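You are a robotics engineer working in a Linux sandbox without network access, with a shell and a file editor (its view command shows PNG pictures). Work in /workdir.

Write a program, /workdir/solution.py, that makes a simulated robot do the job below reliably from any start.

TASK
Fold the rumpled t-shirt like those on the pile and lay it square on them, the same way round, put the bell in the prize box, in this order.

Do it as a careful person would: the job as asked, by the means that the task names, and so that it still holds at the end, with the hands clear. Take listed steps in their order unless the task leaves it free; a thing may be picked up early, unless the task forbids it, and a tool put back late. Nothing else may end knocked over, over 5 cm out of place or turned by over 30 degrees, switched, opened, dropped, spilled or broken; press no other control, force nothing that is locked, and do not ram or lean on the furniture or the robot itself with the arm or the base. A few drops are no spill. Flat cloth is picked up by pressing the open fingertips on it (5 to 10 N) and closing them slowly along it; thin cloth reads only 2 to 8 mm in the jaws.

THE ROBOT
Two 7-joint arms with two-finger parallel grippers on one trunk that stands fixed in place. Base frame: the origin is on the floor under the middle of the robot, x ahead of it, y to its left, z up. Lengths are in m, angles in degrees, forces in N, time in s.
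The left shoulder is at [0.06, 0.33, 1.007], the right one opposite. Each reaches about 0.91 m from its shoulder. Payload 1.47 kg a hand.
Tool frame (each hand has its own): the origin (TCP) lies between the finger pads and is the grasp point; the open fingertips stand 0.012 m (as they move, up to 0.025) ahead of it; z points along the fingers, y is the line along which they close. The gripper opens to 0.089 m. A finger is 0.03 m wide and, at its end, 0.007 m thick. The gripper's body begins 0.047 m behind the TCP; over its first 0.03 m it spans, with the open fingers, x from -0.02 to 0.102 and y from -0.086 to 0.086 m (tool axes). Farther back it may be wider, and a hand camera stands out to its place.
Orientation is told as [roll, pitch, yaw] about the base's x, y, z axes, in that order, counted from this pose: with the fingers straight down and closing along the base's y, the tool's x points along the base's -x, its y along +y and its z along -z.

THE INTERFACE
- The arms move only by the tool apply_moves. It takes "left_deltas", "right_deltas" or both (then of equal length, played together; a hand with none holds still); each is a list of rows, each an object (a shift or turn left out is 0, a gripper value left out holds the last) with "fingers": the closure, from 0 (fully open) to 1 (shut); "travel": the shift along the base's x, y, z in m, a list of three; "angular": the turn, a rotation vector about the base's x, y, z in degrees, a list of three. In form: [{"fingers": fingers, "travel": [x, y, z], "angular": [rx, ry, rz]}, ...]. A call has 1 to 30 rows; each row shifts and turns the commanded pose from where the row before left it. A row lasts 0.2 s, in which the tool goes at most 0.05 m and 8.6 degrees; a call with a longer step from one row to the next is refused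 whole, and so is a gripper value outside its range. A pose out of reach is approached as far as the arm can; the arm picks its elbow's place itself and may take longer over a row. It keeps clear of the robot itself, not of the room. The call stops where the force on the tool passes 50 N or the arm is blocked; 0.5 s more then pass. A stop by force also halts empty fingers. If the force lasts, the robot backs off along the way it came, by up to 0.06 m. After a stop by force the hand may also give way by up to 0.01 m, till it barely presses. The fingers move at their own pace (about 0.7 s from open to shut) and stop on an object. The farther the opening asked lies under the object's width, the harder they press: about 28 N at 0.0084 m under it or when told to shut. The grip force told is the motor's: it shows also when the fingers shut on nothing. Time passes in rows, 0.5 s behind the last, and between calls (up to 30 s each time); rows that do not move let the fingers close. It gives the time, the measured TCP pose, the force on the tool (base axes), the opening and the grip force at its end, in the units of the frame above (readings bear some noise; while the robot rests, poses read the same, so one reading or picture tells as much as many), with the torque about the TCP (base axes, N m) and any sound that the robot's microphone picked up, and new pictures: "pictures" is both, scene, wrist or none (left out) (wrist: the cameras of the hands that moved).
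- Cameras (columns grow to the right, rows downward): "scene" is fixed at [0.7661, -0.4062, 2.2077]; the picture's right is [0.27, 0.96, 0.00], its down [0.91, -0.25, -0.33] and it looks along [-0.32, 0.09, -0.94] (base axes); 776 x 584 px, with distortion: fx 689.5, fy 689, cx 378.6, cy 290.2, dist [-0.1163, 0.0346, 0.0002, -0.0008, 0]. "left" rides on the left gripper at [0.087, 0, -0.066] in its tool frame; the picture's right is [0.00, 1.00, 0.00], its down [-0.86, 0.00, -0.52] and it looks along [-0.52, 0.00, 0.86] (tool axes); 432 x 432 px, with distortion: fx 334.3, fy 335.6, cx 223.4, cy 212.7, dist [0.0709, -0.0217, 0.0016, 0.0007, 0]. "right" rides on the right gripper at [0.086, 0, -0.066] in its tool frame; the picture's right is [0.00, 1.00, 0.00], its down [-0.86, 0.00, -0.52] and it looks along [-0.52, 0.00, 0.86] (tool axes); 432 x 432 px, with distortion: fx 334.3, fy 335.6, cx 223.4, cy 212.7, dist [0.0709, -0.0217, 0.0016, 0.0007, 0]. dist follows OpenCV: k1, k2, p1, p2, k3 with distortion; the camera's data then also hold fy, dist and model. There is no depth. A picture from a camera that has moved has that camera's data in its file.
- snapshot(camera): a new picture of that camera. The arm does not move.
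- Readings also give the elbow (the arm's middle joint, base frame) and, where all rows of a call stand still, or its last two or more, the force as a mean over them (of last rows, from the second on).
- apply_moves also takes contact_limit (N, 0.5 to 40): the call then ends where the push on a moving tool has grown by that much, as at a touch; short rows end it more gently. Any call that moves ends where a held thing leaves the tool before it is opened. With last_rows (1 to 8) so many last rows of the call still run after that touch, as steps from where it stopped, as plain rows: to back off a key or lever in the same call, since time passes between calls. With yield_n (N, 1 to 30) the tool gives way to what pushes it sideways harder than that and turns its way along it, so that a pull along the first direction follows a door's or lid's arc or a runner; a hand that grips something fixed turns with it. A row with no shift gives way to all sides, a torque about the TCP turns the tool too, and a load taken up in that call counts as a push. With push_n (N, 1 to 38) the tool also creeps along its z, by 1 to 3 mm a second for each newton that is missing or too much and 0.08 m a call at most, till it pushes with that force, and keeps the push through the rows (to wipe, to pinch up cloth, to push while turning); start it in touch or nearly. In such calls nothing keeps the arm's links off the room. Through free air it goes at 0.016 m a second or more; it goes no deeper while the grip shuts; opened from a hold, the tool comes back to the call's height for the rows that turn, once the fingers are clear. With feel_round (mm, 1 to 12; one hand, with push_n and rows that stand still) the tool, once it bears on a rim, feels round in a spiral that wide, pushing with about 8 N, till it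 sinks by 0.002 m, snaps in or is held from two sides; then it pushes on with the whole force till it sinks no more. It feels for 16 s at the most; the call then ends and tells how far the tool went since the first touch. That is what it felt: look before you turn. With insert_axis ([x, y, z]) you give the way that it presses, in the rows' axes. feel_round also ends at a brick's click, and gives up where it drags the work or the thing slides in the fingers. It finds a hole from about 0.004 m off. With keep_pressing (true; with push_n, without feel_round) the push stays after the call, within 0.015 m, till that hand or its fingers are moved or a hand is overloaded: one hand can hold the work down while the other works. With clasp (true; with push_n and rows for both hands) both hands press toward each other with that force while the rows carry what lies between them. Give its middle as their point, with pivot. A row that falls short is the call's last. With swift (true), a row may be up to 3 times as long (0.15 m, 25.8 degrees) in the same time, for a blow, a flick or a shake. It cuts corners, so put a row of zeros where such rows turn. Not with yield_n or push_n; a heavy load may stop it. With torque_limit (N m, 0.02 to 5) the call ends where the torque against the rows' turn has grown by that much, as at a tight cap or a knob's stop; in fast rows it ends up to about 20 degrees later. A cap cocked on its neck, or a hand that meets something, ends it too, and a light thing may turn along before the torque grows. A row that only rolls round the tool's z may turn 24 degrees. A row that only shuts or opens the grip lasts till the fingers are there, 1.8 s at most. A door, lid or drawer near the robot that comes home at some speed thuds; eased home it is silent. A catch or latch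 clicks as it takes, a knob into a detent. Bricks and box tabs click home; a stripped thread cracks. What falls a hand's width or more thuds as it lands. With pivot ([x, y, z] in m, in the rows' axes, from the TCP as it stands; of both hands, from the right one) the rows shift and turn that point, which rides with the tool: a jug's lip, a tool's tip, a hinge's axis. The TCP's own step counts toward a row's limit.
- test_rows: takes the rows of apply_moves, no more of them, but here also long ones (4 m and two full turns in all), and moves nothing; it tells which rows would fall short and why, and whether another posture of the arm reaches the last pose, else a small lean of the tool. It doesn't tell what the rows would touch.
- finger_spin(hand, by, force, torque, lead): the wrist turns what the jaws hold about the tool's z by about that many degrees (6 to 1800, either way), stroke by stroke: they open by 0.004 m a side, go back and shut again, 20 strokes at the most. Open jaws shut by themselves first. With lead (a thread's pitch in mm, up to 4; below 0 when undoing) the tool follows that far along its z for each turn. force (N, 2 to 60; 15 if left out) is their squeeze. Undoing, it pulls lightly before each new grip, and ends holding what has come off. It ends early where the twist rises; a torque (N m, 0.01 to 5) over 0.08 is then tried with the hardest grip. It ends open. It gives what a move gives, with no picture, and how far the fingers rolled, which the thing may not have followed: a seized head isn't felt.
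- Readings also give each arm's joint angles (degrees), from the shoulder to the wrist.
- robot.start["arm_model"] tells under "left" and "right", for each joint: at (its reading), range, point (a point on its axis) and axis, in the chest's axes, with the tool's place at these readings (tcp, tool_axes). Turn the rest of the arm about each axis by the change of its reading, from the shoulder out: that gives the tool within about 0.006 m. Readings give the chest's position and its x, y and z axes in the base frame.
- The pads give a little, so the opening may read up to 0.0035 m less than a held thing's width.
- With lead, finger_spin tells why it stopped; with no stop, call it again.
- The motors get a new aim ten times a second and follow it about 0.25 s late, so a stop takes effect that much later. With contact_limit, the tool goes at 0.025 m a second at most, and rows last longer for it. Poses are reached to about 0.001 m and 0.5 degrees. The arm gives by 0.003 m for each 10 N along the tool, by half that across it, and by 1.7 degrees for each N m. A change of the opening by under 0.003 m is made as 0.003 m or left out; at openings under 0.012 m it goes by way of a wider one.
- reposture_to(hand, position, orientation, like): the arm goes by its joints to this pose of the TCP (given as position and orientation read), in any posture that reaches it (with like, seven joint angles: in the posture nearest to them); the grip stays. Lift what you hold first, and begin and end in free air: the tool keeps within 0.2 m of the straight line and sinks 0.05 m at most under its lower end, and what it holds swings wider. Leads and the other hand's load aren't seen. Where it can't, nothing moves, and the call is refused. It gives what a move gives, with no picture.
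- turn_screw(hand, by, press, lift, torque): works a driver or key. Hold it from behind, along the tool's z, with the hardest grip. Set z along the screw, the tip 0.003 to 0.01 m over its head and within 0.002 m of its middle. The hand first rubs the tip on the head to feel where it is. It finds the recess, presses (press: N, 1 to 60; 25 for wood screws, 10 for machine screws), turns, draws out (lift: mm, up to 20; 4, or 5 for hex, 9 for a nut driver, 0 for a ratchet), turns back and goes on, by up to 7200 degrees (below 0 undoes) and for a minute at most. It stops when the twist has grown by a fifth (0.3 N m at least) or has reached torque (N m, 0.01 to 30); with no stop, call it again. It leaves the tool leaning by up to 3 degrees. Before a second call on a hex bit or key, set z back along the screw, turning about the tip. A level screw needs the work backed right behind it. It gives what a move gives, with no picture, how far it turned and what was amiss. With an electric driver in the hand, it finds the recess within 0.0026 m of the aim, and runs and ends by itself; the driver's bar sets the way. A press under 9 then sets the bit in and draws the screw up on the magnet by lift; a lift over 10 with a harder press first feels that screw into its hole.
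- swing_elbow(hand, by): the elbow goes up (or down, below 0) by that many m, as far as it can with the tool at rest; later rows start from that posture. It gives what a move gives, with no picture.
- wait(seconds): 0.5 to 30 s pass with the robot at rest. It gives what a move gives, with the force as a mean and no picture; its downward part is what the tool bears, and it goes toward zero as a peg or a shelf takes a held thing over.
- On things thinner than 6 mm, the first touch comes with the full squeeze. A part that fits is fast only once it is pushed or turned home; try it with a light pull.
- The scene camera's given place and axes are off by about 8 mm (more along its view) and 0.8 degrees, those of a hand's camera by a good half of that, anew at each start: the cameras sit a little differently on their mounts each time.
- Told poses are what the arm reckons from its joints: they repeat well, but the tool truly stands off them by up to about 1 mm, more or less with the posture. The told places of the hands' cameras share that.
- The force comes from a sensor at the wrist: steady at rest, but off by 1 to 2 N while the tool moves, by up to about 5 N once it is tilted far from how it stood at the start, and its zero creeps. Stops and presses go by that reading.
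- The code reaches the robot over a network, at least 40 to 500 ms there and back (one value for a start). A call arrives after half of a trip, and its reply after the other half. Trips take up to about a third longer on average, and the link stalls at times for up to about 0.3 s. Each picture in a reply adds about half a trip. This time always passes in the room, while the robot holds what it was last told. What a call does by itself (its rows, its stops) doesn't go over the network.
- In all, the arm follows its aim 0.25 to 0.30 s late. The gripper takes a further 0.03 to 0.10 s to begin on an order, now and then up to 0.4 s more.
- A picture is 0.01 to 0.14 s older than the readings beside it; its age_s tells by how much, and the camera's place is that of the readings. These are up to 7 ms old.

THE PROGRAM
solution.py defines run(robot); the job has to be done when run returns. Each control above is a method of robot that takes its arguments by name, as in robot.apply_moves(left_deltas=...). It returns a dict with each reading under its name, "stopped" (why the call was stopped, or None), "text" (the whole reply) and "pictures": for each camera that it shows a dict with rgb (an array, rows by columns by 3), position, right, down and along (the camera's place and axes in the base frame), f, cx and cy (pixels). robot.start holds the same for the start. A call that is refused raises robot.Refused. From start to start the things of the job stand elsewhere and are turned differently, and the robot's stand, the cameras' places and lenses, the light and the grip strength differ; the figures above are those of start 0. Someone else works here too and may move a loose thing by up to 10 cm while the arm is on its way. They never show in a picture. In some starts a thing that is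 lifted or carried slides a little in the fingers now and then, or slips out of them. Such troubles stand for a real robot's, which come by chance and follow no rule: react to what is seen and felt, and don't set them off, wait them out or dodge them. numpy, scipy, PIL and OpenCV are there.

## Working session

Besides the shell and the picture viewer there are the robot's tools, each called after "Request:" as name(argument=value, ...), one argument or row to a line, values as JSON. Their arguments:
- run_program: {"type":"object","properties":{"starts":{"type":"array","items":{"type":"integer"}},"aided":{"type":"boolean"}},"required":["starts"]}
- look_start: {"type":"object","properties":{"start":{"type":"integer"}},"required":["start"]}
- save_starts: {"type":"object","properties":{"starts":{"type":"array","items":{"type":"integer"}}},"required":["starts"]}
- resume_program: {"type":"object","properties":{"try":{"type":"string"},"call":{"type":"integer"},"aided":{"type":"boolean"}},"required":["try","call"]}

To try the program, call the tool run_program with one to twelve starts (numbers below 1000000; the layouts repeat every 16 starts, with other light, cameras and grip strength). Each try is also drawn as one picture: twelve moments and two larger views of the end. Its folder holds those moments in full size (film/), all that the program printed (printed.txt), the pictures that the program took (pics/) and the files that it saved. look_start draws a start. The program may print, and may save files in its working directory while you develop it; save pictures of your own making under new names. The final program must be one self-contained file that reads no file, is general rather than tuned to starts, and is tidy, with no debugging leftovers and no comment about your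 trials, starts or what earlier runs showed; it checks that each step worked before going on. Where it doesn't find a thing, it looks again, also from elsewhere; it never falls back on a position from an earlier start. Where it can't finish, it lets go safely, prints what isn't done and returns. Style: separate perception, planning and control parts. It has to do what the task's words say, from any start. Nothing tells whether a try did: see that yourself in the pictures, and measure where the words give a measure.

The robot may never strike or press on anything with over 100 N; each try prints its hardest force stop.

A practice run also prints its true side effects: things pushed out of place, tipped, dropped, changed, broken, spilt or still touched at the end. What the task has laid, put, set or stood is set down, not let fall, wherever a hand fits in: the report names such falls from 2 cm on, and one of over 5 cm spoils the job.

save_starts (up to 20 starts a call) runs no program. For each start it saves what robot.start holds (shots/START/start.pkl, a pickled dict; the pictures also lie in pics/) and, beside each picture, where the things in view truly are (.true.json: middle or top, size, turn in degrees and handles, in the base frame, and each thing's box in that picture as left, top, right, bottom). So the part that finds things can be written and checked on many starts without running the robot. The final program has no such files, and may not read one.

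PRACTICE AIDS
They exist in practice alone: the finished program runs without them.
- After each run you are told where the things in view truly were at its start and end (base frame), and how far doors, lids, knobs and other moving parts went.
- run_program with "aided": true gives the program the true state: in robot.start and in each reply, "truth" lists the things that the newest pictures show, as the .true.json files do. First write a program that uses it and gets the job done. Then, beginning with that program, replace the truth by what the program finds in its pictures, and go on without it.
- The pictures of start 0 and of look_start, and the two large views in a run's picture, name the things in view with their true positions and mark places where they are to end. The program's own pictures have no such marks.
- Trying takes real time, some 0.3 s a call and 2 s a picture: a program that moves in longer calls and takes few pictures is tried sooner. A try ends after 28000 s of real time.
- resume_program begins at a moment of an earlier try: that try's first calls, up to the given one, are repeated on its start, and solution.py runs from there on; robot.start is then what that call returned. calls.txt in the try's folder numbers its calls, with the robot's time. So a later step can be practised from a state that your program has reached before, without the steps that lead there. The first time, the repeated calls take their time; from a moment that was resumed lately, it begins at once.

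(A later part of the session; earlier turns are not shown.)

Request:
run_program(
  starts=[128,129,131,132,133,134,135,136,139,141,142,143],
)

```text
start 128: the program ran to its end; ended at 376 s after 155 calls; force stops 0; side effects: none; picture: runs/036_start128/film.png
truly, at the start (base frame, m): yellow t-shirt middle [0.58, 0.052, 0.775], its own corners (two of the hem, then the upper outer ends) [[0.515, 0.042, 0.741], [0.576, 0.076, 0.741], [0.682, 0.017, 0.741], [0.594, 0.009, 0.741]], the middle of its top edge [0.59, 0.027, 0.816], 17% lying open; bell middle [0.301, -0.515, 0.754], turned 14.0 degrees; club box top [0.304, -0.769, 0.761], turned -92.0 degrees; prize board middle [0.305, -0.706, 0.748], turned -92.0 degrees; folded yellow t-shirt middle [0.548, -0.731, 0.788], turned -86.0 degrees; folded yellow t-shirt middle [0.559, -0.724, 0.767], turned -89.0 degrees
truly, at the end (base frame, m): yellow t-shirt middle [0.551, -0.722, 0.811], its own corners (two of the hem, then the upper outer ends) [[0.651, -0.647, 0.812], [0.676, -0.783, 0.808], [0.597, -0.714, 0.805], [0.568, -0.711, 0.822]], the middle of its top edge [0.67, -0.723, 0.809], 28% lying open; bell middle [0.308, -0.759, 0.775], turned -45.0 degrees; club box top [0.304, -0.769, 0.761], turned -92.0 degrees; prize box middle [0.304, -0.769, 0.774], turned -92.0 degrees; red reflector middle [0.312, -0.815, 0.772], turned -6.0 degrees; prize board middle [0.305, -0.706, 0.748], turned -92.0 degrees
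truly, parts that move: light switch rocker turns from -7 (shut) to 7 (open) degrees: 7 at the start, 7 to 7 on the way, 7 at the end

start 129: the program ran to its end; ended at 451 s after 157 calls; force stops 0; side effects: none; picture: runs/036_start129/film.png
truly, at the start (base frame, m): yellow t-shirt middle [0.767, 0.396, 0.775], its own corners (two of the hem, then the upper outer ends) [[0.72, 0.351, 0.741], [0.75, 0.414, 0.741], [0.87, 0.428, 0.741], [0.804, 0.37, 0.741]], the middle of its top edge [0.79, 0.382, 0.816], 17% lying open; bell middle [0.39, -0.21, 0.773], turned 10.0 degrees; club box top [0.374, -0.394, 0.761], turned -88.0 degrees; prize board middle [0.371, -0.331, 0.748], turned -88.0 degrees; folded yellow t-shirt middle [0.595, -0.353, 0.788], turned -89.0 degrees; prize box middle [0.374, -0.394, 0.774], turned -88.0 degrees; folded yellow t-shirt middle [0.603, -0.348, 0.767], turned -91.0 degrees; t-shirt board middle [0.6, -0.35, 0.748], turned -90.0 degrees; red reflector middle [0.386, -0.438, 0.772], turned -2.0 degrees
truly, at the end (base frame, m): yellow t-shirt middle [0.588, -0.348, 0.812], its own corners (two of the hem, then the upper outer ends) [[0.714, -0.277, 0.806], [0.719, -0.402, 0.815], [0.621, -0.362, 0.815], [0.638, -0.339, 0.81]], the middle of its top edge [0.705, -0.366, 0.806], 28% lying open; bell middle [0.378, -0.381, 0.777], turned -97.0 degrees; club box top [0.374, -0.394, 0.761], turned -88.0 degrees; red reflector middle [0.386, -0.438, 0.772], turned -2.0 degrees

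start 131: the program ran to its end; ended at 405 s after 169 calls; force stops 0; side effects: none; picture: runs/036_start131/film.png
truly, at the start (base frame, m): yellow t-shirt middle [0.567, 0.306, 0.775], its own corners (two of the hem, then the upper outer ends) [[0.521, 0.259, 0.741], [0.549, 0.323, 0.741], [0.669, 0.341, 0.741], [0.604, 0.281, 0.741]], the middle of its top edge [0.59, 0.292, 0.816], 17% lying open; bell middle [0.231, -0.294, 0.756], turned 121.0 degrees; club box top [0.323, -0.421, 0.761], turned -89.0 degrees; prize board middle [0.322, -0.358, 0.748], turned -89.0 degrees
truly, at the end (base frame, m): yellow t-shirt middle [0.54, -0.398, 0.809], its own corners (two of the hem, then the upper outer ends) [[0.658, -0.283, 0.791], [0.657, -0.443, 0.809], [0.596, -0.374, 0.804], [0.588, -0.42, 0.808]], the middle of its top edge [0.656, -0.394, 0.806], 29% lying open; bell middle [0.328, -0.402, 0.777], turned 26.0 degrees; club box top [0.323, -0.421, 0.761], turned -89.0 degrees; red reflector middle [0.334, -0.466, 0.772], turned -3.0 degrees; prize box middle [0.323, -0.421, 0.774], turned -89.0 degrees

start 132: the program ran to its end; ended at 419 s after 149 calls; force stops 0; side effects: none; picture: runs/036_start132/film.png
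truly, at the start (base frame, m): yellow t-shirt middle [0.6, 0.616, 0.775], its own corners (two of the hem, then the upper outer ends) [[0.546, 0.579, 0.741], [0.586, 0.636, 0.741], [0.707, 0.629, 0.741], [0.632, 0.583, 0.741]], the middle of its top edge [0.62, 0.598, 0.816], 17% lying open; bell middle [0.282, 0.034, 0.773], turned -123.0 degrees; club box top [0.316, -0.122, 0.761], turned -93.0 degrees; folded yellow t-shirt middle [0.548, -0.114, 0.788], turned -83.0 degrees; folded yellow t-shirt middle [0.56, -0.104, 0.767], turned -85.0 degrees; prize board middle [0.319, -0.059, 0.748], turned -93.0 degrees; t-shirt board middle [0.554, -0.111, 0.748], turned -84.0 degrees; prize box middle [0.316, -0.122, 0.774], turned -93.0 degrees; red reflector middle [0.323, -0.167, 0.772], turned -7.0 degrees
truly, at the end (base frame, m): yellow t-shirt middle [0.544, -0.119, 0.811], its own corners (two of the hem, then the upper outer ends) [[0.656, -0.077, 0.809], [0.669, -0.184, 0.81], [0.594, -0.105, 0.808], [0.6, -0.15, 0.812]], the middle of its top edge [0.662, -0.101, 0.809], 28% lying open; bell middle [0.319, -0.106, 0.777], turned -94.0 degrees; club box top [0.316, -0.122, 0.761], turned -93.0 degrees
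truly, parts that move: light switch rocker turns from -7 (shut) to 7 (open) degrees: 7 at the start, 7 to 7 on the way, 7 at the end
Trying again: the left hand fell short of its aim.
The left arm keeps its posture: a move was refused (it found no way there; nothing moved).

start 133: the program ran to its end; ended at 402 s after 165 calls; force stops 0; side effects: none; picture: runs/036_start133/film.png
truly, at the start (base frame, m): yellow t-shirt middle [0.674, 0.185, 0.775], its own corners (two of the hem, then the upper outer ends) [[0.615, 0.156, 0.741], [0.663, 0.207, 0.741], [0.781, 0.183, 0.741], [0.701, 0.149, 0.741]], the middle of its top edge [0.691, 0.164, 0.816], 17% lying open; bell middle [0.275, -0.418, 0.773], turned -135.0 degrees; club box top [0.317, -0.58, 0.761], turned -86.0 degrees; folded yellow t-shirt middle [0.54, -0.492, 0.788], turned -85.0 degrees; prize board middle [0.312, -0.517, 0.748], turned -86.0 degrees; folded yellow t-shirt middle [0.553, -0.483, 0.767], turned -87.0 degrees; t-shirt board middle [0.545, -0.489, 0.748], turned -86.0 degrees
truly, at the end (base frame, m): yellow t-shirt middle [0.538, -0.477, 0.813], its own corners (two of the hem, then the upper outer ends) [[0.653, -0.408, 0.799], [0.644, -0.527, 0.802], [0.591, -0.521, 0.805], [0.632, -0.477, 0.816]], the middle of its top edge [0.658, -0.456, 0.796], 28% lying open; bell middle [0.313, -0.563, 0.777], turned 130.0 degrees; club box top [0.317, -0.58, 0.761], turned -86.0 degrees; red reflector middle [0.33, -0.624, 0.772], turned 0.0 degrees; prize box middle [0.317, -0.58, 0.774], turned -86.0 degrees; prize board middle [0.312, -0.517, 0.748], turned -86.0 degrees
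The left arm keeps its posture: a move was refused (it found no way there; nothing moved).

start 134: the program ran to its end; ended at 398 s after 158 calls; force stops 0; side effects: none; picture: runs/036_start134/film.png
truly, at the start (base frame, m): yellow t-shirt middle [0.673, 0.083, 0.775], its own corners (two of the hem, then the upper outer ends) [[0.613, 0.057, 0.741], [0.663, 0.106, 0.741], [0.781, 0.077, 0.741], [0.699, 0.046, 0.741]], the middle of its top edge [0.69, 0.062, 0.816], 17% lying open; bell middle [0.298, -0.492, 0.773], turned -127.0 degrees; club box top [0.33, -0.621, 0.761], turned -91.0 degrees; red reflector middle [0.339, -0.666, 0.772], turned -5.0 degrees; prize box middle [0.33, -0.621, 0.774], turned -91.0 degrees
truly, at the end (base frame, m): yellow t-shirt middle [0.541, -0.636, 0.81], its own corners (two of the hem, then the upper outer ends) [[0.659, -0.599, 0.809], [0.666, -0.693, 0.811], [0.586, -0.614, 0.807], [0.565, -0.66, 0.807]], the middle of its top edge [0.657, -0.623, 0.807], 28% lying open; bell middle [0.327, -0.6, 0.777], turned 130.0 degrees; club box top [0.33, -0.621, 0.761], turned -91.0 degrees; red reflector middle [0.339, -0.666, 0.772], turned -5.0 degrees; prize box middle [0.33, -0.621, 0.774], turned -91.0 degrees; prize board middle [0.331, -0.558, 0.748], turned -91.0 degrees

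start 135: the program ran to its end; ended at 423 s after 171 calls; force stops 0; side effects: none; picture: runs/036_start135/film.png
truly, at the start (base frame, m): yellow t-shirt middle [0.786, 0.292, 0.775], its own corners (two of the hem, then the upper outer ends) [[0.731, 0.256, 0.741], [0.772, 0.313, 0.741], [0.893, 0.304, 0.741], [0.817, 0.259, 0.741]], the middle of its top edge [0.806, 0.274, 0.816], 17% lying open; bell middle [0.457, -0.254, 0.773], turned 55.0 degrees; club box top [0.414, -0.434, 0.761], turned -94.0 degrees; prize board middle [0.419, -0.371, 0.748], turned -94.0 degrees; prize box middle [0.414, -0.434, 0.774], turned -94.0 degrees; red reflector middle [0.42, -0.48, 0.772], turned -8.0 degrees; folded yellow t-shirt middle [0.65, -0.422, 0.788], turned -89.0 degrees; folded yellow t-shirt middle [0.659, -0.418, 0.767], turned -92.0 degrees; t-shirt board middle [0.656, -0.419, 0.748], turned -91.0 degrees
truly, at the end (base frame, m): yellow t-shirt middle [0.649, -0.415, 0.811], its own corners (two of the hem, then the upper outer ends) [[0.777, -0.347, 0.811], [0.777, -0.484, 0.817], [0.695, -0.394, 0.81], [0.683, -0.404, 0.824]], the middle of its top edge [0.765, -0.419, 0.813], 28% lying open; bell middle [0.422, -0.419, 0.777], turned -60.0 degrees; club box top [0.414, -0.434, 0.761], turned -94.0 degrees; red reflector middle [0.421, -0.48, 0.772], turned -8.0 degrees

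start 136: the program ran to its end; ended at 432 s after 168 calls; force stops 0; side effects: none; picture: runs/036_start136/film.png
truly, at the start (base frame, m): yellow t-shirt middle [0.674, 0.108, 0.775], its own corners (two of the hem, then the upper outer ends) [[0.623, 0.067, 0.741], [0.659, 0.127, 0.741], [0.78, 0.129, 0.741], [0.709, 0.078, 0.741]], the middle of its top edge [0.696, 0.091, 0.816], 17% lying open; bell middle [0.317, -0.41, 0.773], turned -111.0 degrees; club box top [0.364, -0.582, 0.761], turned -88.0 degrees; prize board middle [0.362, -0.519, 0.748], turned -88.0 degrees
truly, at the end (base frame, m): yellow t-shirt middle [0.591, -0.541, 0.812], its own corners (two of the hem, then the upper outer ends) [[0.71, -0.457, 0.811], [0.714, -0.585, 0.812], [0.625, -0.544, 0.803], [0.606, -0.523, 0.826]], the middle of its top edge [0.714, -0.552, 0.804], 28% lying open; bell middle [0.362, -0.562, 0.777], turned 135.0 degrees; club box top [0.364, -0.583, 0.761], turned -88.0 degrees; red reflector middle [0.375, -0.627, 0.772], turned -2.0 degrees; prize box middle [0.364, -0.583, 0.774], turned -88.0 degrees; prize board middle [0.362, -0.52, 0.748], turned -88.0 degrees

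start 139: the program ran to its end; ended at 406 s after 176 calls; force stops 0; side effects: none; picture: runs/036_start139/film.png
truly, at the start (base frame, m): yellow t-shirt middle [0.694, 0.368, 0.775], its own corners (two of the hem, then the upper outer ends) [[0.644, 0.326, 0.741], [0.678, 0.387, 0.741], [0.799, 0.392, 0.741], [0.729, 0.339, 0.741]], the middle of its top edge [0.716, 0.352, 0.816], 18% lying open; bell middle [0.312, -0.196, 0.773], turned -118.0 degrees; club box top [0.316, -0.374, 0.761], turned -92.0 degrees; prize board middle [0.318, -0.311, 0.748], turned -92.0 degrees
truly, at the end (base frame, m): yellow t-shirt middle [0.538, -0.36, 0.812], its own corners (two of the hem, then the upper outer ends) [[0.661, -0.296, 0.804], [0.673, -0.45, 0.802], [0.578, -0.383, 0.804], [0.587, -0.361, 0.811]], the middle of its top edge [0.651, -0.357, 0.808], 27% lying open; bell middle [0.314, -0.347, 0.777], turned 121.0 degrees; club box top [0.316, -0.374, 0.761], turned -92.0 degrees; red reflector middle [0.324, -0.419, 0.772], turned -6.0 degrees
Withdrawing the right arm by its joints: the right hand fell short of its aim.
Trying again: the bell is no longer under the hand.

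start 141: the program ran to its end; ended at 416 s after 164 calls; force stops 0; side effects: none; picture: runs/036_start141/film.png
truly, at the start (base frame, m): yellow t-shirt middle [0.661, 0.381, 0.775], its own corners (two of the hem, then the upper outer ends) [[0.599, 0.362, 0.741], [0.654, 0.405, 0.741], [0.767, 0.362, 0.741], [0.682, 0.341, 0.741]], the middle of its top edge [0.675, 0.357, 0.816], 17% lying open; bell middle [0.332, -0.312, 0.764], turned -58.0 degrees; club box top [0.425, -0.456, 0.761], turned -87.0 degrees; prize board middle [0.421, -0.394, 0.748], turned -87.0 degrees; prize box middle [0.425, -0.456, 0.774], turned -87.0 degrees; folded yellow t-shirt middle [0.641, -0.412, 0.788], turned -85.0 degrees; folded yellow t-shirt middle [0.653, -0.404, 0.767], turned -88.0 degrees; red reflector middle [0.437, -0.501, 0.772], turned -1.0 degrees; t-shirt board middle [0.646, -0.409, 0.748], turned -86.0 degrees
truly, at the end (base frame, m): yellow t-shirt middle [0.638, -0.402, 0.812], its own corners (two of the hem, then the upper outer ends) [[0.763, -0.314, 0.809], [0.765, -0.466, 0.811], [0.687, -0.376, 0.807], [0.668, -0.388, 0.815]], the middle of its top edge [0.751, -0.396, 0.806], 28% lying open; bell middle [0.424, -0.455, 0.777], turned -148.0 degrees; club box top [0.425, -0.456, 0.761], turned -87.0 degrees; red reflector middle [0.437, -0.501, 0.772], turned -1.0 degrees

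start 142: the program ran to its end; ended at 393 s after 156 calls; force stops 0; side effects: none; picture: runs/036_start142/film.png
truly, at the start (base frame, m): yellow t-shirt middle [0.774, 0.467, 0.775], its own corners (two of the hem, then the upper outer ends) [[0.709, 0.467, 0.741], [0.775, 0.492, 0.741], [0.87, 0.418, 0.741], [0.783, 0.423, 0.741]], the middle of its top edge [0.781, 0.441, 0.816], 17% lying open; bell middle [0.328, -0.229, 0.759], turned -107.0 degrees; club box top [0.43, -0.376, 0.761], turned -85.0 degrees; prize board middle [0.425, -0.314, 0.748], turned -85.0 degrees; prize box middle [0.43, -0.376, 0.774], turned -85.0 degrees
truly, at the end (base frame, m): yellow t-shirt middle [0.638, -0.323, 0.811], its own corners (two of the hem, then the upper outer ends) [[0.771, -0.243, 0.811], [0.765, -0.37, 0.809], [0.676, -0.29, 0.803], [0.647, -0.33, 0.813]], the middle of its top edge [0.756, -0.315, 0.81], 28% lying open; bell middle [0.43, -0.365, 0.777], turned 168.0 degrees; club box top [0.43, -0.376, 0.761], turned -85.0 degrees

start 143: the program ran to its end; ended at 577 s after 254 calls; force stops 0; side effects: none; picture: runs/036_start143/film.png
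truly, at the start (base frame, m): yellow t-shirt middle [0.676, 0.445, 0.775], its own corners (two of the hem, then the upper outer ends) [[0.618, 0.414, 0.741], [0.664, 0.466, 0.741], [0.784, 0.446, 0.741], [0.704, 0.409, 0.741]], the middle of its top edge [0.694, 0.424, 0.816], 17% lying open; bell middle [0.389, -0.053, 0.754], turned 176.0 degrees; club box top [0.366, -0.305, 0.761], turned -94.0 degrees; folded yellow t-shirt middle [0.599, -0.248, 0.788], turned -88.0 degrees; prize board middle [0.37, -0.242, 0.748], turned -94.0 degrees; folded yellow t-shirt middle [0.607, -0.243, 0.767], turned -91.0 degrees; t-shirt board middle [0.604, -0.245, 0.748], turned -89.0 degrees; prize box middle [0.366, -0.305, 0.774], turned -94.0 degrees; red reflector middle [0.373, -0.35, 0.772], turned -8.0 degrees
truly, at the end (base frame, m): yellow t-shirt middle [0.595, -0.249, 0.812], its own corners (two of the hem, then the upper outer ends) [[0.713, -0.17, 0.812], [0.72, -0.313, 0.813], [0.635, -0.245, 0.807], [0.637, -0.284, 0.816]], the middle of its top edge [0.717, -0.256, 0.804], 28% lying open; bell middle [0.369, -0.284, 0.775], turned -135.0 degrees; club box top [0.366, -0.305, 0.761], turned -94.0 degrees
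truly, parts that move: light switch rocker turns from -7 (shut) to 7 (open) degrees: 7 at the start, 7 to 7 on the way, 7 at the end
Trying again: the bell is not where it was.
Trying again: the bell is not where it was.
Trying again: the bell is not where it was.
Trying again: the bell is not where it was.
Trying again: the bell is not where it was.
Trying again: the bell is not where it was.
Trying again: the bell is not where it was.
Not done: the bell is not in the prize box.
```

```bash
cd /workdir; ls runs | tail -15; ls runs/036_start143 runs/036_start143/pics | tail -80; cat runs/036_start143/printed.txt; cat dev/q.py; cat dev/mont.py
```

```text
035_start125
035_start5018
035_start5048
036_start128
036_start129
036_start131
036_start132
036_start133
036_start134
036_start135
036_start136
036_start139
036_start141
036_start142
036_start143
201_right.json
201_right.png
203_right.json
203_right.png
205_right.json
205_right.png
207_scene.json
207_scene.png
209_right.json
209_right.png
212_scene.json
212_scene.png
214_right.json
214_right.png
216_right.json
216_right.png
218_right.json
218_right.png
220_right.json
220_right.png
222_scene.json
222_scene.png
224_right.json
224_right.png
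227_scene.json
227_scene.png
229_right.json
229_right.png
231_right.json
231_right.png
233_right.json
233_right.png
235_right.json
235_right.png
238_scene.json
238_scene.png
240_right.json
240_right.png
243_scene.json
243_scene.png
245_right.json
245_right.png
247_right.json
247_right.png
249_right.json
249_right.png
251_right.json
251_right.png
253_scene.json
253_scene.png
255_right.json
255_right.png
258_scene.json
258_scene.png
260_right.json
260_right.png
262_right.json
262_right.png
264_right.json
264_right.png
266_right.json
266_right.png
268_scene.json
268_scene.png
270_right.json
270_right.png
273_scene.json
273_scene.png
275_right.json
275_right.png
277_right.json
277_right.png
279_right.json
279_right.png
281_right.json
281_right.png
283_scene.json
283_scene.png
285_right.json
285_right.png
Trying again: the bell is not where it was.
Trying again: the bell is not where it was.
Trying again: the bell is not where it was.
Trying again: the bell is not where it was.
Trying again: the bell is not where it was.
Trying again: the bell is not where it was.
Trying again: the bell is not where it was.
Not done: the bell is not in the prize box.
# q.py RUN..: packet quality per VERDICT picture
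exec(open('/workdir/dev/lib.py').read())
def quality(f,z=.815):
    v=TopView(load(f),z); m=min(v.garments(),key=lambda m:length(cell_places(m).mean(0)-v.eye[:2]-[.07,0])); p=cell_places(m)
    F,s=box_along(p,0); l=F.to_local(p); ink=F.to_local(ink_places(v,m))
    W=[np.ptp(l[abs(l[:,0]-u)<.003,1])*1000 for u in (-.09,-.045,0,.045,.075)]
    pk=[l[(l[:,1]*sd>.02)&(l[:,1]*sd<.085)] for sd in (1,-1)]; pk=[q[q[:,0]>q[:,0].max()-.003,1].mean() for q in pk]
    b=ink[(ink[:,0]>-.075)&(ink[:,0]<.03)]
    return f"size {s[0]*1000:.0f}x{s[1]*1000:.0f} fill {m.sum()*CELL**2/s.prod():.2f} W "+' '.join(f'{w:.0f}' for w in W)+f" collar w{(pk[0]-pk[1])*1000:.0f} o{np.mean(pk)*1000:+.0f} bike w{np.ptp(np.percentile(b[:,1],[1,99]))*1000:.0f} o{np.mean(np.percentile(b[:,1],[1,99]))*1000:+.0f}"
if __name__=='__main__':
  for run in sys.argv[1:]:
    out=[]
    for d in sorted(glob.glob(f'/workdir/runs/{run}_*'),key=lambda d:int(d.split('start')[1])):
        P=[f for f in sorted(glob.glob(d+'/pics/*.png'),key=lambda f:int(os.path.basename(f).split('_')[0])) if '/000_' not in f]; k=-1; n=d.split('start')[1]; var=''
        for l in open(d+'/log.txt'):
            if '] snapshot' in l: k+=1
            if 'TRUTH' in l: t=eval(l[l.index('{'):])
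            if l.startswith(' VAR'): var=l[5:].strip()
            if l.startswith('STEP stack'): th=re.search(r'\] (\S+)',l)[1]
            if l.startswith('VERDICT'): out.append(f"{var} {n} th{th:>3} {quality(P[k])} top {globals().get('t',{}).get('top_z')}")
    print('\n'.join(sorted(out)))
import sys,cv2,numpy as np,glob
def mont(ims,cols,h=400):
    ims=[cv2.resize(i,(int(i.shape[1]*h/i.shape[0]),h),interpolation=cv2.INTER_AREA) for i in ims]
    rows=[np.hstack(ims[k:k+cols]) for k in range(0,len(ims),cols)]
    W=max(r.shape[1] for r in rows)
    return np.vstack([np.pad(r,((0,0),(0,W-r.shape[1]),(0,0))) for r in rows])
if __name__=='__main__':
    cols=int(sys.argv[1]);h=int(sys.argv[2])
    ims=[]
    for f in sys.argv[3:]:
        im=cv2.imread(f); im=cv2.resize(im,(int(im.shape[1]*h/im.shape[0]),h),interpolation=cv2.INTER_AREA)
        p=f.split('/'); lab=([x for x in p if 'start' in x] or [''])[0].replace('start','s')+' '+p[-1][:-4]
        cv2.putText(im,lab,(3,12),0,0.4,(255,255,255),1); ims.append(im)
    cv2.imwrite('/tmp/m.png',mont(ims,cols,h))
```

```bash
cd /workdir; cat dev/src/5_task.py
```

```text
# ----------------------------------------------------------------------------
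# The job
# ----------------------------------------------------------------------------

LOOKOUTS = np.array([(0.55, -0.3), (0.5, -0.7), (0.6, 0.15), (0.6, 0.6), (0.3, -0.1), (0.3, -0.6)])
AWKWARD = 45.0                       # cost of a fold at which the shirt is spread out anew instead
HOME_TOLERANCE = 0.015
MOST_STACKINGS = 3
MOST_SHIRT_STEPS = 80
MOST_BELL_TRIES = 8
BELL_RANGE = 0.4                     # from the box, within which the bell is looked for


class Awkward(Exception):
    """The shirt lies where the hands cannot take the next step."""


def within_reach(hold):
    if hold.cost > AWKWARD:
        raise Awkward
    return hold


class Job:
    """Looks, chooses a step, has it carried out, and looks again."""

    def __init__(self, robot):
        self.arms = Arms(robot)
        self.camera_errors = {hand: np.zeros(2) for hand in HANDS}
        self.clear = np.zeros(GRID_SHAPE, bool)
        self.pile = self.pile_home = self.shirt_place = self.released = None
        self.done = []

    def view(self, camera, z):
        """A new picture of a camera; it also renews the map of where the table is clear."""
        view = TopView(self.arms.picture(camera), z, camera in HANDS, self.camera_errors.get(camera, (0, 0)))
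        clear = view.table()
        for mask in view.garments():
            clear |= grown(mask, 0.012)
        renewed = view.seen if camera in HANDS or not self.clear.any() else False
        self.clear = np.where(renewed, clear, self.clear)
        return view

    def look(self, place, z=TABLE_Z + 0.008, height=0.6, turn=0.0, hand=None):
        hand = hand or nearer_hand(place)
        self.arms.make_way(hand)
        self.arms.travel({hand: look_pose(hand, place, height, turn)}, FULL_OPENING)
        return self.view(hand, z)

    def search(self, name, spot, z):
        """What spot finds in the scene camera's picture, or else from one lookout after another."""
        self.arms.park()
        found = spot(self.view("scene", z))
        for place in LOOKOUTS:
            if found is None:
                found = spot(self.look(place, z))
        if found is None:
            raise Trouble(f"the {name} is nowhere to be seen")
        return found

    def calibrate(self, hand, place):
        views = [self.look(place, turn=turn, hand=hand) for turn in (40 * SIDE[hand], -40 * SIDE[hand])]
        self.camera_errors[hand] += camera_error(views, place)

    def survey(self):
        place = self.search("pile", spot_pile, TABLE_Z + 0.02)
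        hand = nearer_hand(place)
        self.calibrate(hand, place)
        self.pile = find_pile(self.view(hand, TABLE_Z), place)
        self.pile_home = self.pile.board.origin
        self.shirt_place = self.search("t-shirt", lambda view: spot_shirt(view, self.pile), TABLE_Z + 0.02)
        self.calibrate(HANDS[hand == "left"], self.shirt_place)
        print("   pile", self.pile)  # DEV
        return True

    def room(self):
        return Room(~opened(~self.clear | self.pile.board_mask(), 0.007))

    def look_at_shirt(self):
        """The shirt on the table, or None if it is on the pile."""
        for height in (0.64, 0.7):
            view = self.look(self.shirt_place, height=height)
            if loose_garment(view, self.pile) is None:
                if self.done and self.done[-1] in ("stack", "square up", "off the pile"):
                    return None
                view = self.look(self.search("t-shirt", lambda v: spot_shirt(v, self.pile), view.z), height=height)
            mask = loose_garment(view, self.pile)
            if mask is None:
                raise Trouble("the t-shirt is not where it seemed to be")
            shirt = Shirt(view, mask)
            self.shirt_place = shirt.middle
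            if shirt.whole:
                break
        return shirt

    def look_at_pile(self, shift=0.0):
        place = self.pile.frame.origin + (0, shift)
        found = find_pile(self.look(place), place)
        self.pile = replace(self.pile, frame=found.frame, board=found.board)
        print("   pile", self.pile)  # DEV

    def carry_out(self, step, hold, opening, **options):
        if len(hold.tracks) == 1:
            self.arms.make_way(*hold.tracks)
        else:
            self.arms.park()
        print("   hold", step, round(float(hold.cost), 2), {h: np.round(t[[0, -3, -1]], 2).tolist() for h, t in hold.tracks.items()})  # DEV
        self.done.append(step)
        tracks = np.array(list(hold.tracks.values()))[..., :2]
        self.released = tracks[:, -1]
        lift_and_lay(self.arms, hold, opening, **options)
        self.shirt_place = tracks[:, [-3, -1, -1]].mean(axis=(0, 1))

    def hang_by_one_end(self, shirt):
        """Start afresh. The end that is taken is laid toward the right, where the right hand gets it."""
        if shirt.lies_flat():
            tip = shirt.right_sleeve_tip()
        elif self.done:
            tip = shirt.farthest_from([*self.released, self.pile.frame.origin])
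        else:
            tip = shirt.loose_end()
        grip = shirt.bite(shirt.bite(tip, 0.045), 0.025)
        self.carry_out("by one end", plan_by_one_end(grip, self.room()), 0.06, pace=BRISK)

    def spread(self, step, shirt):
        if step == "by the hem":
            hold = plan_by_hem(shirt, self.room())
        else:
            tips = shirt.corners(2) if step == "by two ends" else shirt.sleeve_tips()
            hold = plan_by_two_ends(shirt, tips, self.room())
        self.carry_out(step, within_reach(hold), 0.04, taut=True, pace=BRISK)

    def fold_first_side(self, shirt):
        holds = [plan_first_crease(shirt, side, self.pile, self.room()) for side in (1, -1)]
        print("   first side", {s: (d["site"].angle, np.round(d["costs"], 1).tolist()) for s, d in DEBUG.items()})  # DEV
        self.carry_out("first side", within_reach(min(holds, key=lambda hold: hold.cost)), 2 * PLEAT)

    def fold_second_side(self, shirt):
        points = second_crease_grips(shirt)
        out = heading(bearing(points[1] - points[0]) - 90 * shirt.folded[0])
        hold = cheapest(plan_second_crease(points[::order, None], out[None], self.room()) for order in (1, -1))
        self.carry_out("second side", within_reach(hold), 2 * PLEAT, draw=-PLEAT * out)

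    def slide_pile(self, shift):
        before = self.pile.board.origin
        push(self.arms, *plan_slide(self.pile, shift), FULL_OPENING)
        self.look_at_pile(shift)
        if abs(self.pile.board.origin[1] - before[1] - shift) > 0.025:
            raise Trouble("the pile's board did not slide as far as it was pushed")

    def slide_pile_home(self):
        """Returns whether the pile's board stands where it was found."""
        if abs(self.pile_home[1] - self.pile.board.origin[1]) > HOME_TOLERANCE:
            self.slide_pile(self.pile_home[1] - self.pile.board.origin[1])
            return abs(self.pile_home[1] - self.pile.board.origin[1]) <= HOME_TOLERANCE
        return True

    def fold_onto_pile(self, shirt):
        self.look_at_pile()
        shift = plan_pile_shift(self.pile)
        if shift:
            self.slide_pile(shift)
            shirt = self.look_at_shirt()
            if shirt is None or not shirt.is_even_strip():
                raise Trouble("the t-shirt no longer lies as it did")
        piles = Frame(self.pile.frame.origin[None], np.array([self.pile.frame.angle]))
        hold = plan_half_fold(half_fold_grips(shirt)[:, None], piles, self.pile.size, self.room())[0]
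        self.carry_out("stack", within_reach(hold), 0.05, pace=GENTLE)

    def advance_shirt(self):
        """Take the next step with the shirt; returns whether it is newly laid on the pile."""
        shirt = self.look_at_shirt()
        if shirt is None:
            if self.done[-1] == "stack":
                return True
            view = self.look(self.pile.frame.origin)
            hold = plan_off_pile(view, self.pile, self.room(), self.done.count("off the pile"))
            self.carry_out("off the pile", hold, 0.06)
            return False
        step = next_step(shirt, self.done)
        print("STEP", step, "match", round(shirt.match, 3), shirt.folded, shirt.face_up, shirt.whole, shirt.frame.origin.round(3), round(shirt.frame.angle), length(shirt.corners(3) - np.roll(shirt.corners(3), 1, 0)).round(3))  # DEV
        try:
            if step == "stack":
                self.fold_onto_pile(shirt)
                return True
            if step == "by one end":
                self.hang_by_one_end(shirt)
                return False
            self.slide_pile_home()
            if step == "second side":
                self.fold_second_side(shirt)
            elif step == "first side":
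                self.fold_first_side(shirt)
            else:
                self.spread(step, shirt)
        except Awkward:
            print("AWKWARD")  # DEV
            self.hang_by_one_end(shirt)
        return False

    def square_up(self):
        """Nudge in the sides where they overhang a little; returns whether the shirt then lies square."""
        self.done.append("square up")
        view = self.look(self.pile.frame.origin, FOLDED_Z)
        lies_square(view, self.pile)  # DEV
        for side, beyond in zip((-1, 1), overhang(view, self.pile)[:, 1]):
            if 0.008 < beyond < 0.04:
                push(self.arms, *plan_nudge(self.pile, side, beyond), NUDGE_OPENING)
                view = self.look(self.pile.frame.origin, FOLDED_Z)
        return lies_square(view, self.pile)

    def stack_shirt(self):
        """Fold the shirt onto the pile, and again if it does not lie square; returns whether it does."""
        stackings = 0
        for _ in range(MOST_SHIRT_STEPS):
            if stackings < MOST_STACKINGS and self.keep_at(self.advance_shirt, 1):
                stackings += 1
                if self.keep_at(self.square_up, 2):
                    return True
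        return False

    def look_down(self, hand, pose, z):
        """The view from an upright hand some way above a pose."""
        self.arms.make_way(hand)
        self.arms.travel({hand: pose}, FULL_OPENING)
        return self.view(hand, z)

    def locate_bell(self, place, region):
        """Look round a place with the hand turned this way and that, since its fingers hide some of it."""
        for turn in (0, 40, -40):
            bell = find_bell(self.look(place, BOARD_Z + BELL_MIDDLE, turn=turn), region)
            if bell is not None:
                return bell
        return self.search("bell", lambda view: find_bell(view, region), BOARD_Z + BELL_MIDDLE)

    def approach_bell(self, hand, bell, region, boards):
        """Bring the hand just above the bell, looking on the way; returns the grasp."""
        grasp = make_pose(at_height(bell, BOARD_Z), outward(hand, bell))
        for _ in range(2):
            view = self.look_down(hand, grasp, grasp[2] - GRASP_GAP + BELL_MIDDLE)
            bell = find_bell(view, region)
            if bell is None:
                raise Trouble("the bell is not where it was")
            grasp = plan_bell_grasp(hand, view, bell, boards)
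            print("   bell", grasp.round(3).tolist())  # DEV
        hover(self.arms, hand, grasp)
        if not bell_is_still_at(self.view(hand, view.z), bell):
            raise Trouble("the bell is no longer under the hand")
        return grasp

    def box_bell(self):
        """Returns whether the bell is seen in the box afterwards."""
        place = self.search("prize box", find_box, RIM_Z)[0].origin
        hand = nearer_hand(place)
        facing = outward(hand, place)
        over_box = make_pose(at_height(place + 0.06 * heading(facing), RIM_Z + 0.2), facing)
        view = self.look_down(hand, over_box, RIM_Z)
        box = find_box(view)
        if box is None:
            raise Trouble("the prize box is not where it seemed to be")
        inside = cell_mask(box[0].to_world(rectangle(box[1] - 0.03)))
        if find_bell(view.at(BOARD_Z + BELL_MIDDLE), inside) is not None:
            return True
        region = grown(hull_of(opened(self.clear, 0.03)), 0.01) & grown(inside, BELL_RANGE)
        bell = self.locate_bell(place, region)
        grasp = self.approach_bell(hand, bell, region, find_boards(view) | self.pile.board_mask())
        hang = pick_up(self.arms, hand, grasp)
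        set_down(self.arms, hand, plan_box_place(hand, view, box), hang)
        return find_bell(self.look_down(hand, over_box, BOARD_Z + BELL_MIDDLE), inside) is not None

    def keep_at(self, step, most):
        """Repeat a step until it reports success; returns whether it did."""
        for _ in range(most):
            try:
                if step():
                    return True
            except Trouble as trouble:
                print(f"Trying again: {trouble}.")
                let_go(self.arms)
        return False


def run(robot):
    job = Job(robot)
    if job.keep_at(job.survey, 3):
        if not job.stack_shirt():
            print("Not done: the t-shirt does not lie folded on the pile.")
        if not job.keep_at(job.slide_pile_home, 4):
            print("Not done: the pile's board is not back in its place.")
        if not job.keep_at(job.box_bell, MOST_BELL_TRIES):
            print("Not done: the bell is not in the prize box.")
    else:
        print("Not done: the t-shirt is not folded and the bell is not in the prize box.")
    let_go(job.arms)
    job.arms.picture("scene")  # DEV
```

```bash
cd /workdir; grep -n "def find_bell" -B40 -A60 dev/src/2_see.py | sed -n 1,170p; tail -130 runs/036_start143/calls.txt | head -40 | cut -c1-160; ls runs/036_start143/pics/*.png | sed -n 15,45p
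```

```text
364-        opposite = np.array([np.delete(corners, i, axis=0) for i in range(3)])
365-        sides = length(opposite[:, 1] - opposite[:, 0])
366-        sleeve, *others = np.argsort(sides)
367-        off_fold = min(others, key=lambda i: self.straying(opposite[i]))
368-        nearby = self.hull[length(self.hull - corners[off_fold]) < 0.14]
369-        tips = np.array([corners[sleeve], nearby[length(nearby - corners[sleeve]).argmax()]])
370-        fits = 0.26 < sides[sleeve] < 0.43 and sides[off_fold] > 0.47 and length(tips[1] - tips[0]) > 0.42
371-        return tips if fits else None
372-
373-    def farthest_from(self, places):
374-        return self.hull[length(self.hull[:, None] - places).min(axis=1).argmax()]
375-
376-    def right_sleeve_tip(self):
377-        """The tip of the sleeve that is on the right when the shirt lies face up."""
378-        return self.points[length(self.local - (0.375, -0.29 if self.face_up else 0.29)).argmin()]
379-
380-    def loose_end(self):
381-        """The point that sticks out farthest from the bulk of the cloth."""
382-        bulk = opened(self.mask, min(0.05, 0.8 * self.depth.max()))
383-        return self.points[depth_inside(~bulk)[self.mask].argmax()]
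384-
385-    def bite(self, tip, size):
386-        """The middle of the cloth within some distance of a tip."""
387-        return self.points[length(self.points - tip) < size].mean(axis=0)
388-
389-
390-def disc_mean(mask, inner, outer):
391-    radius = length(np.moveaxis(np.indices((41, 41)) - 20, 0, -1)) * CELL
392-    kernel = np.clip((outer - radius) / CELL + 0.5, 0, 1) * (radius >= inner)
393-    return cv2.filter2D(mask.astype(np.float32), -1, (kernel / kernel.sum()).astype(np.float32))
394-
395-
396-def bell_colours(view):
397-    """Masks of the brass dome's colour: alone, with the underside's black, and with its grey in a glare."""
398-    r, g, b = np.moveaxis(view.rgb, -1, 0)
399-    brass = (b < 0.56 * g) & (r > 0.9 * g) & (r < 2.0 * g)
400-    neutral = (r > 0.88 * g) & (r < 1.6 * g)
401-    return view.seen & [brass, brass | neutral & (g < 0.5), brass | neutral & (g < 0.85)]
402-
403-
404:def find_bell(view, region):
405-    """The middle of a round spot of the bell's size and colours, or None.
406-
407-    Parts of the robot are dark too, so a dark spot counts for less the less ground surrounds it.
408-    """
409-    ground = disc_mean(view.ground(), 0.028, 0.04)
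410-    scores = [disc_mean(mask, 0, BELL_RADIUS) - disc_mean(mask | ~view.seen, 0.026, 0.034) - doubt * (1.15 - ground)
411-              for mask, doubt in zip(bell_colours(view) & grown(region, 0.015), (0.0, 0.35, 0.45))]
412-    score = np.max(scores, axis=0) * (region & (ground > 0.3))
413-    if score.max() < 0.55:
414-        return None
415-    labels, _ = ndimage.label(score > score.max() - 0.08)
416-    return cell_places(labels == labels.flat[score.argmax()]).mean(axis=0)
417-
418-
419-def bell_is_still_at(view, place):
420-    return sample(disc_mean(view.ground(), 0, BELL_RADIUS), place[None])[0] < 0.33
421-
422-
423-def find_boards(view):
424-    """The mask of the wooden boards, with the corners that things on them hide."""
425-    boxes = [bounding_box(cell_places(mask)) for mask in blobs(view.at(BOARD_Z).wood(), 0.004)]
426-    return np.any([cell_mask(frame.to_world(rectangle(size))) for frame, size in boxes], axis=0)
427-
428-
429-def find_box(view):
430-    """The frame and size of the blue prize box, with u along its length, or None."""
431-    for mask in blobs(opened(view.blue(), 0.003), 0.005):
432-        frame, size = bounding_box(cell_places(mask))
433-        if 0.08 < size.min() and size.max() < 0.19 and view.seen[grown(mask, 0.004)].all():
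434-            return Frame(frame.origin, frame.angle + 90 * size.argmax()), np.sort(size)[::-1]
435-    return None
436-
437-
438-def spot_pile(view):
439-    """Roughly where a well-filled yellow rectangle lies, or None."""
440-    for mask in view.garments():
441-        frame, size = bounding_box(cell_places(mask))
442-        if size.min() > 0.17 and size.max() < 0.3 and mask.sum() * CELL ** 2 > 0.82 * size.prod():
443-            return frame.origin
444-    return None
445-
446-
447-def loose_garment(view, pile):
448-    """The mask of the largest garment that is not on the pile's board, or None."""
449-    return next(iter(view.garments(~pile.board_mask())), None)
450-
451-
452-def spot_shirt(view, pile):
453-    mask = loose_garment(view, pile)
454-    return None if mask is None else cell_places(mask).mean(axis=0)
455-
125 352.1 s snapshot
126 355.4 s apply_moves
127 355.6 s snapshot
128 358.3 s apply_moves
129 358.5 s snapshot
130 361.5 s apply_moves
131 361.8 s snapshot
132 364.1 s apply_moves
133 364.3 s snapshot
134 367.2 s apply_moves
135 368.8 s apply_moves
136 369.1 s snapshot
137 370.8 s apply_moves
138 373.4 s apply_moves
139 375.6 s apply_moves
140 377.0 s apply_moves
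141 380.0 s apply_moves
142 382.8 s apply_moves
143 384.2 s apply_moves
144 385.9 s apply_moves
145 387.9 s apply_moves
146 388.2 s snapshot
147 391.1 s apply_moves
148 391.4 s snapshot
149 394.7 s apply_moves
150 395.0 s snapshot
151 398.4 s apply_moves
152 398.7 s snapshot
153 401.9 s apply_moves
154 402.2 s snapshot
155 404.8 s apply_moves
156 405.1 s snapshot
157 408.8 s apply_moves
158 409.1 s snapshot
159 412.9 s apply_moves
160 413.2 s snapshot
161 415.4 s apply_moves
162 418.2 s apply_moves
163 418.5 s snapshot
164 422.2 s apply_moves
runs/036_start143/pics/097_left.png
runs/036_start143/pics/113_left.png
runs/036_start143/pics/127_left.png
runs/036_start143/pics/130_right.png
runs/036_start143/pics/148_right.png
runs/036_start143/pics/155_right.png
runs/036_start143/pics/157_scene.png
runs/036_start143/pics/159_right.png
runs/036_start143/pics/161_right.png
runs/036_start143/pics/163_right.png
runs/036_start143/pics/165_right.png
runs/036_start143/pics/168_right.png
runs/036_start143/pics/179_right.png
runs/036_start143/pics/182_scene.png
runs/036_start143/pics/184_right.png
runs/036_start143/pics/186_right.png
runs/036_start143/pics/188_right.png
runs/036_start143/pics/190_right.png
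runs/036_start143/pics/192_scene.png
runs/036_start143/pics/194_right.png
runs/036_start143/pics/197_scene.png
runs/036_start143/pics/199_right.png
runs/036_start143/pics/201_right.png
runs/036_start143/pics/203_right.png
runs/036_start143/pics/205_right.png
runs/036_start143/pics/207_scene.png
runs/036_start143/pics/209_right.png
runs/036_start143/pics/212_scene.png
runs/036_start143/pics/214_right.png
runs/036_start143/pics/216_right.png
runs/036_start143/pics/218_right.png
```

```bash
cd /workdir/runs/036_start143/pics; python3 /workdir/dev/mont.py 4 432 159_right.png 161_right.png 165_right.png 168_right.png 179_right.png 184_right.png 186_right.png 188_right.png 190_right.png 192_scene.png 194_right.png
```

```text
(no output)
```

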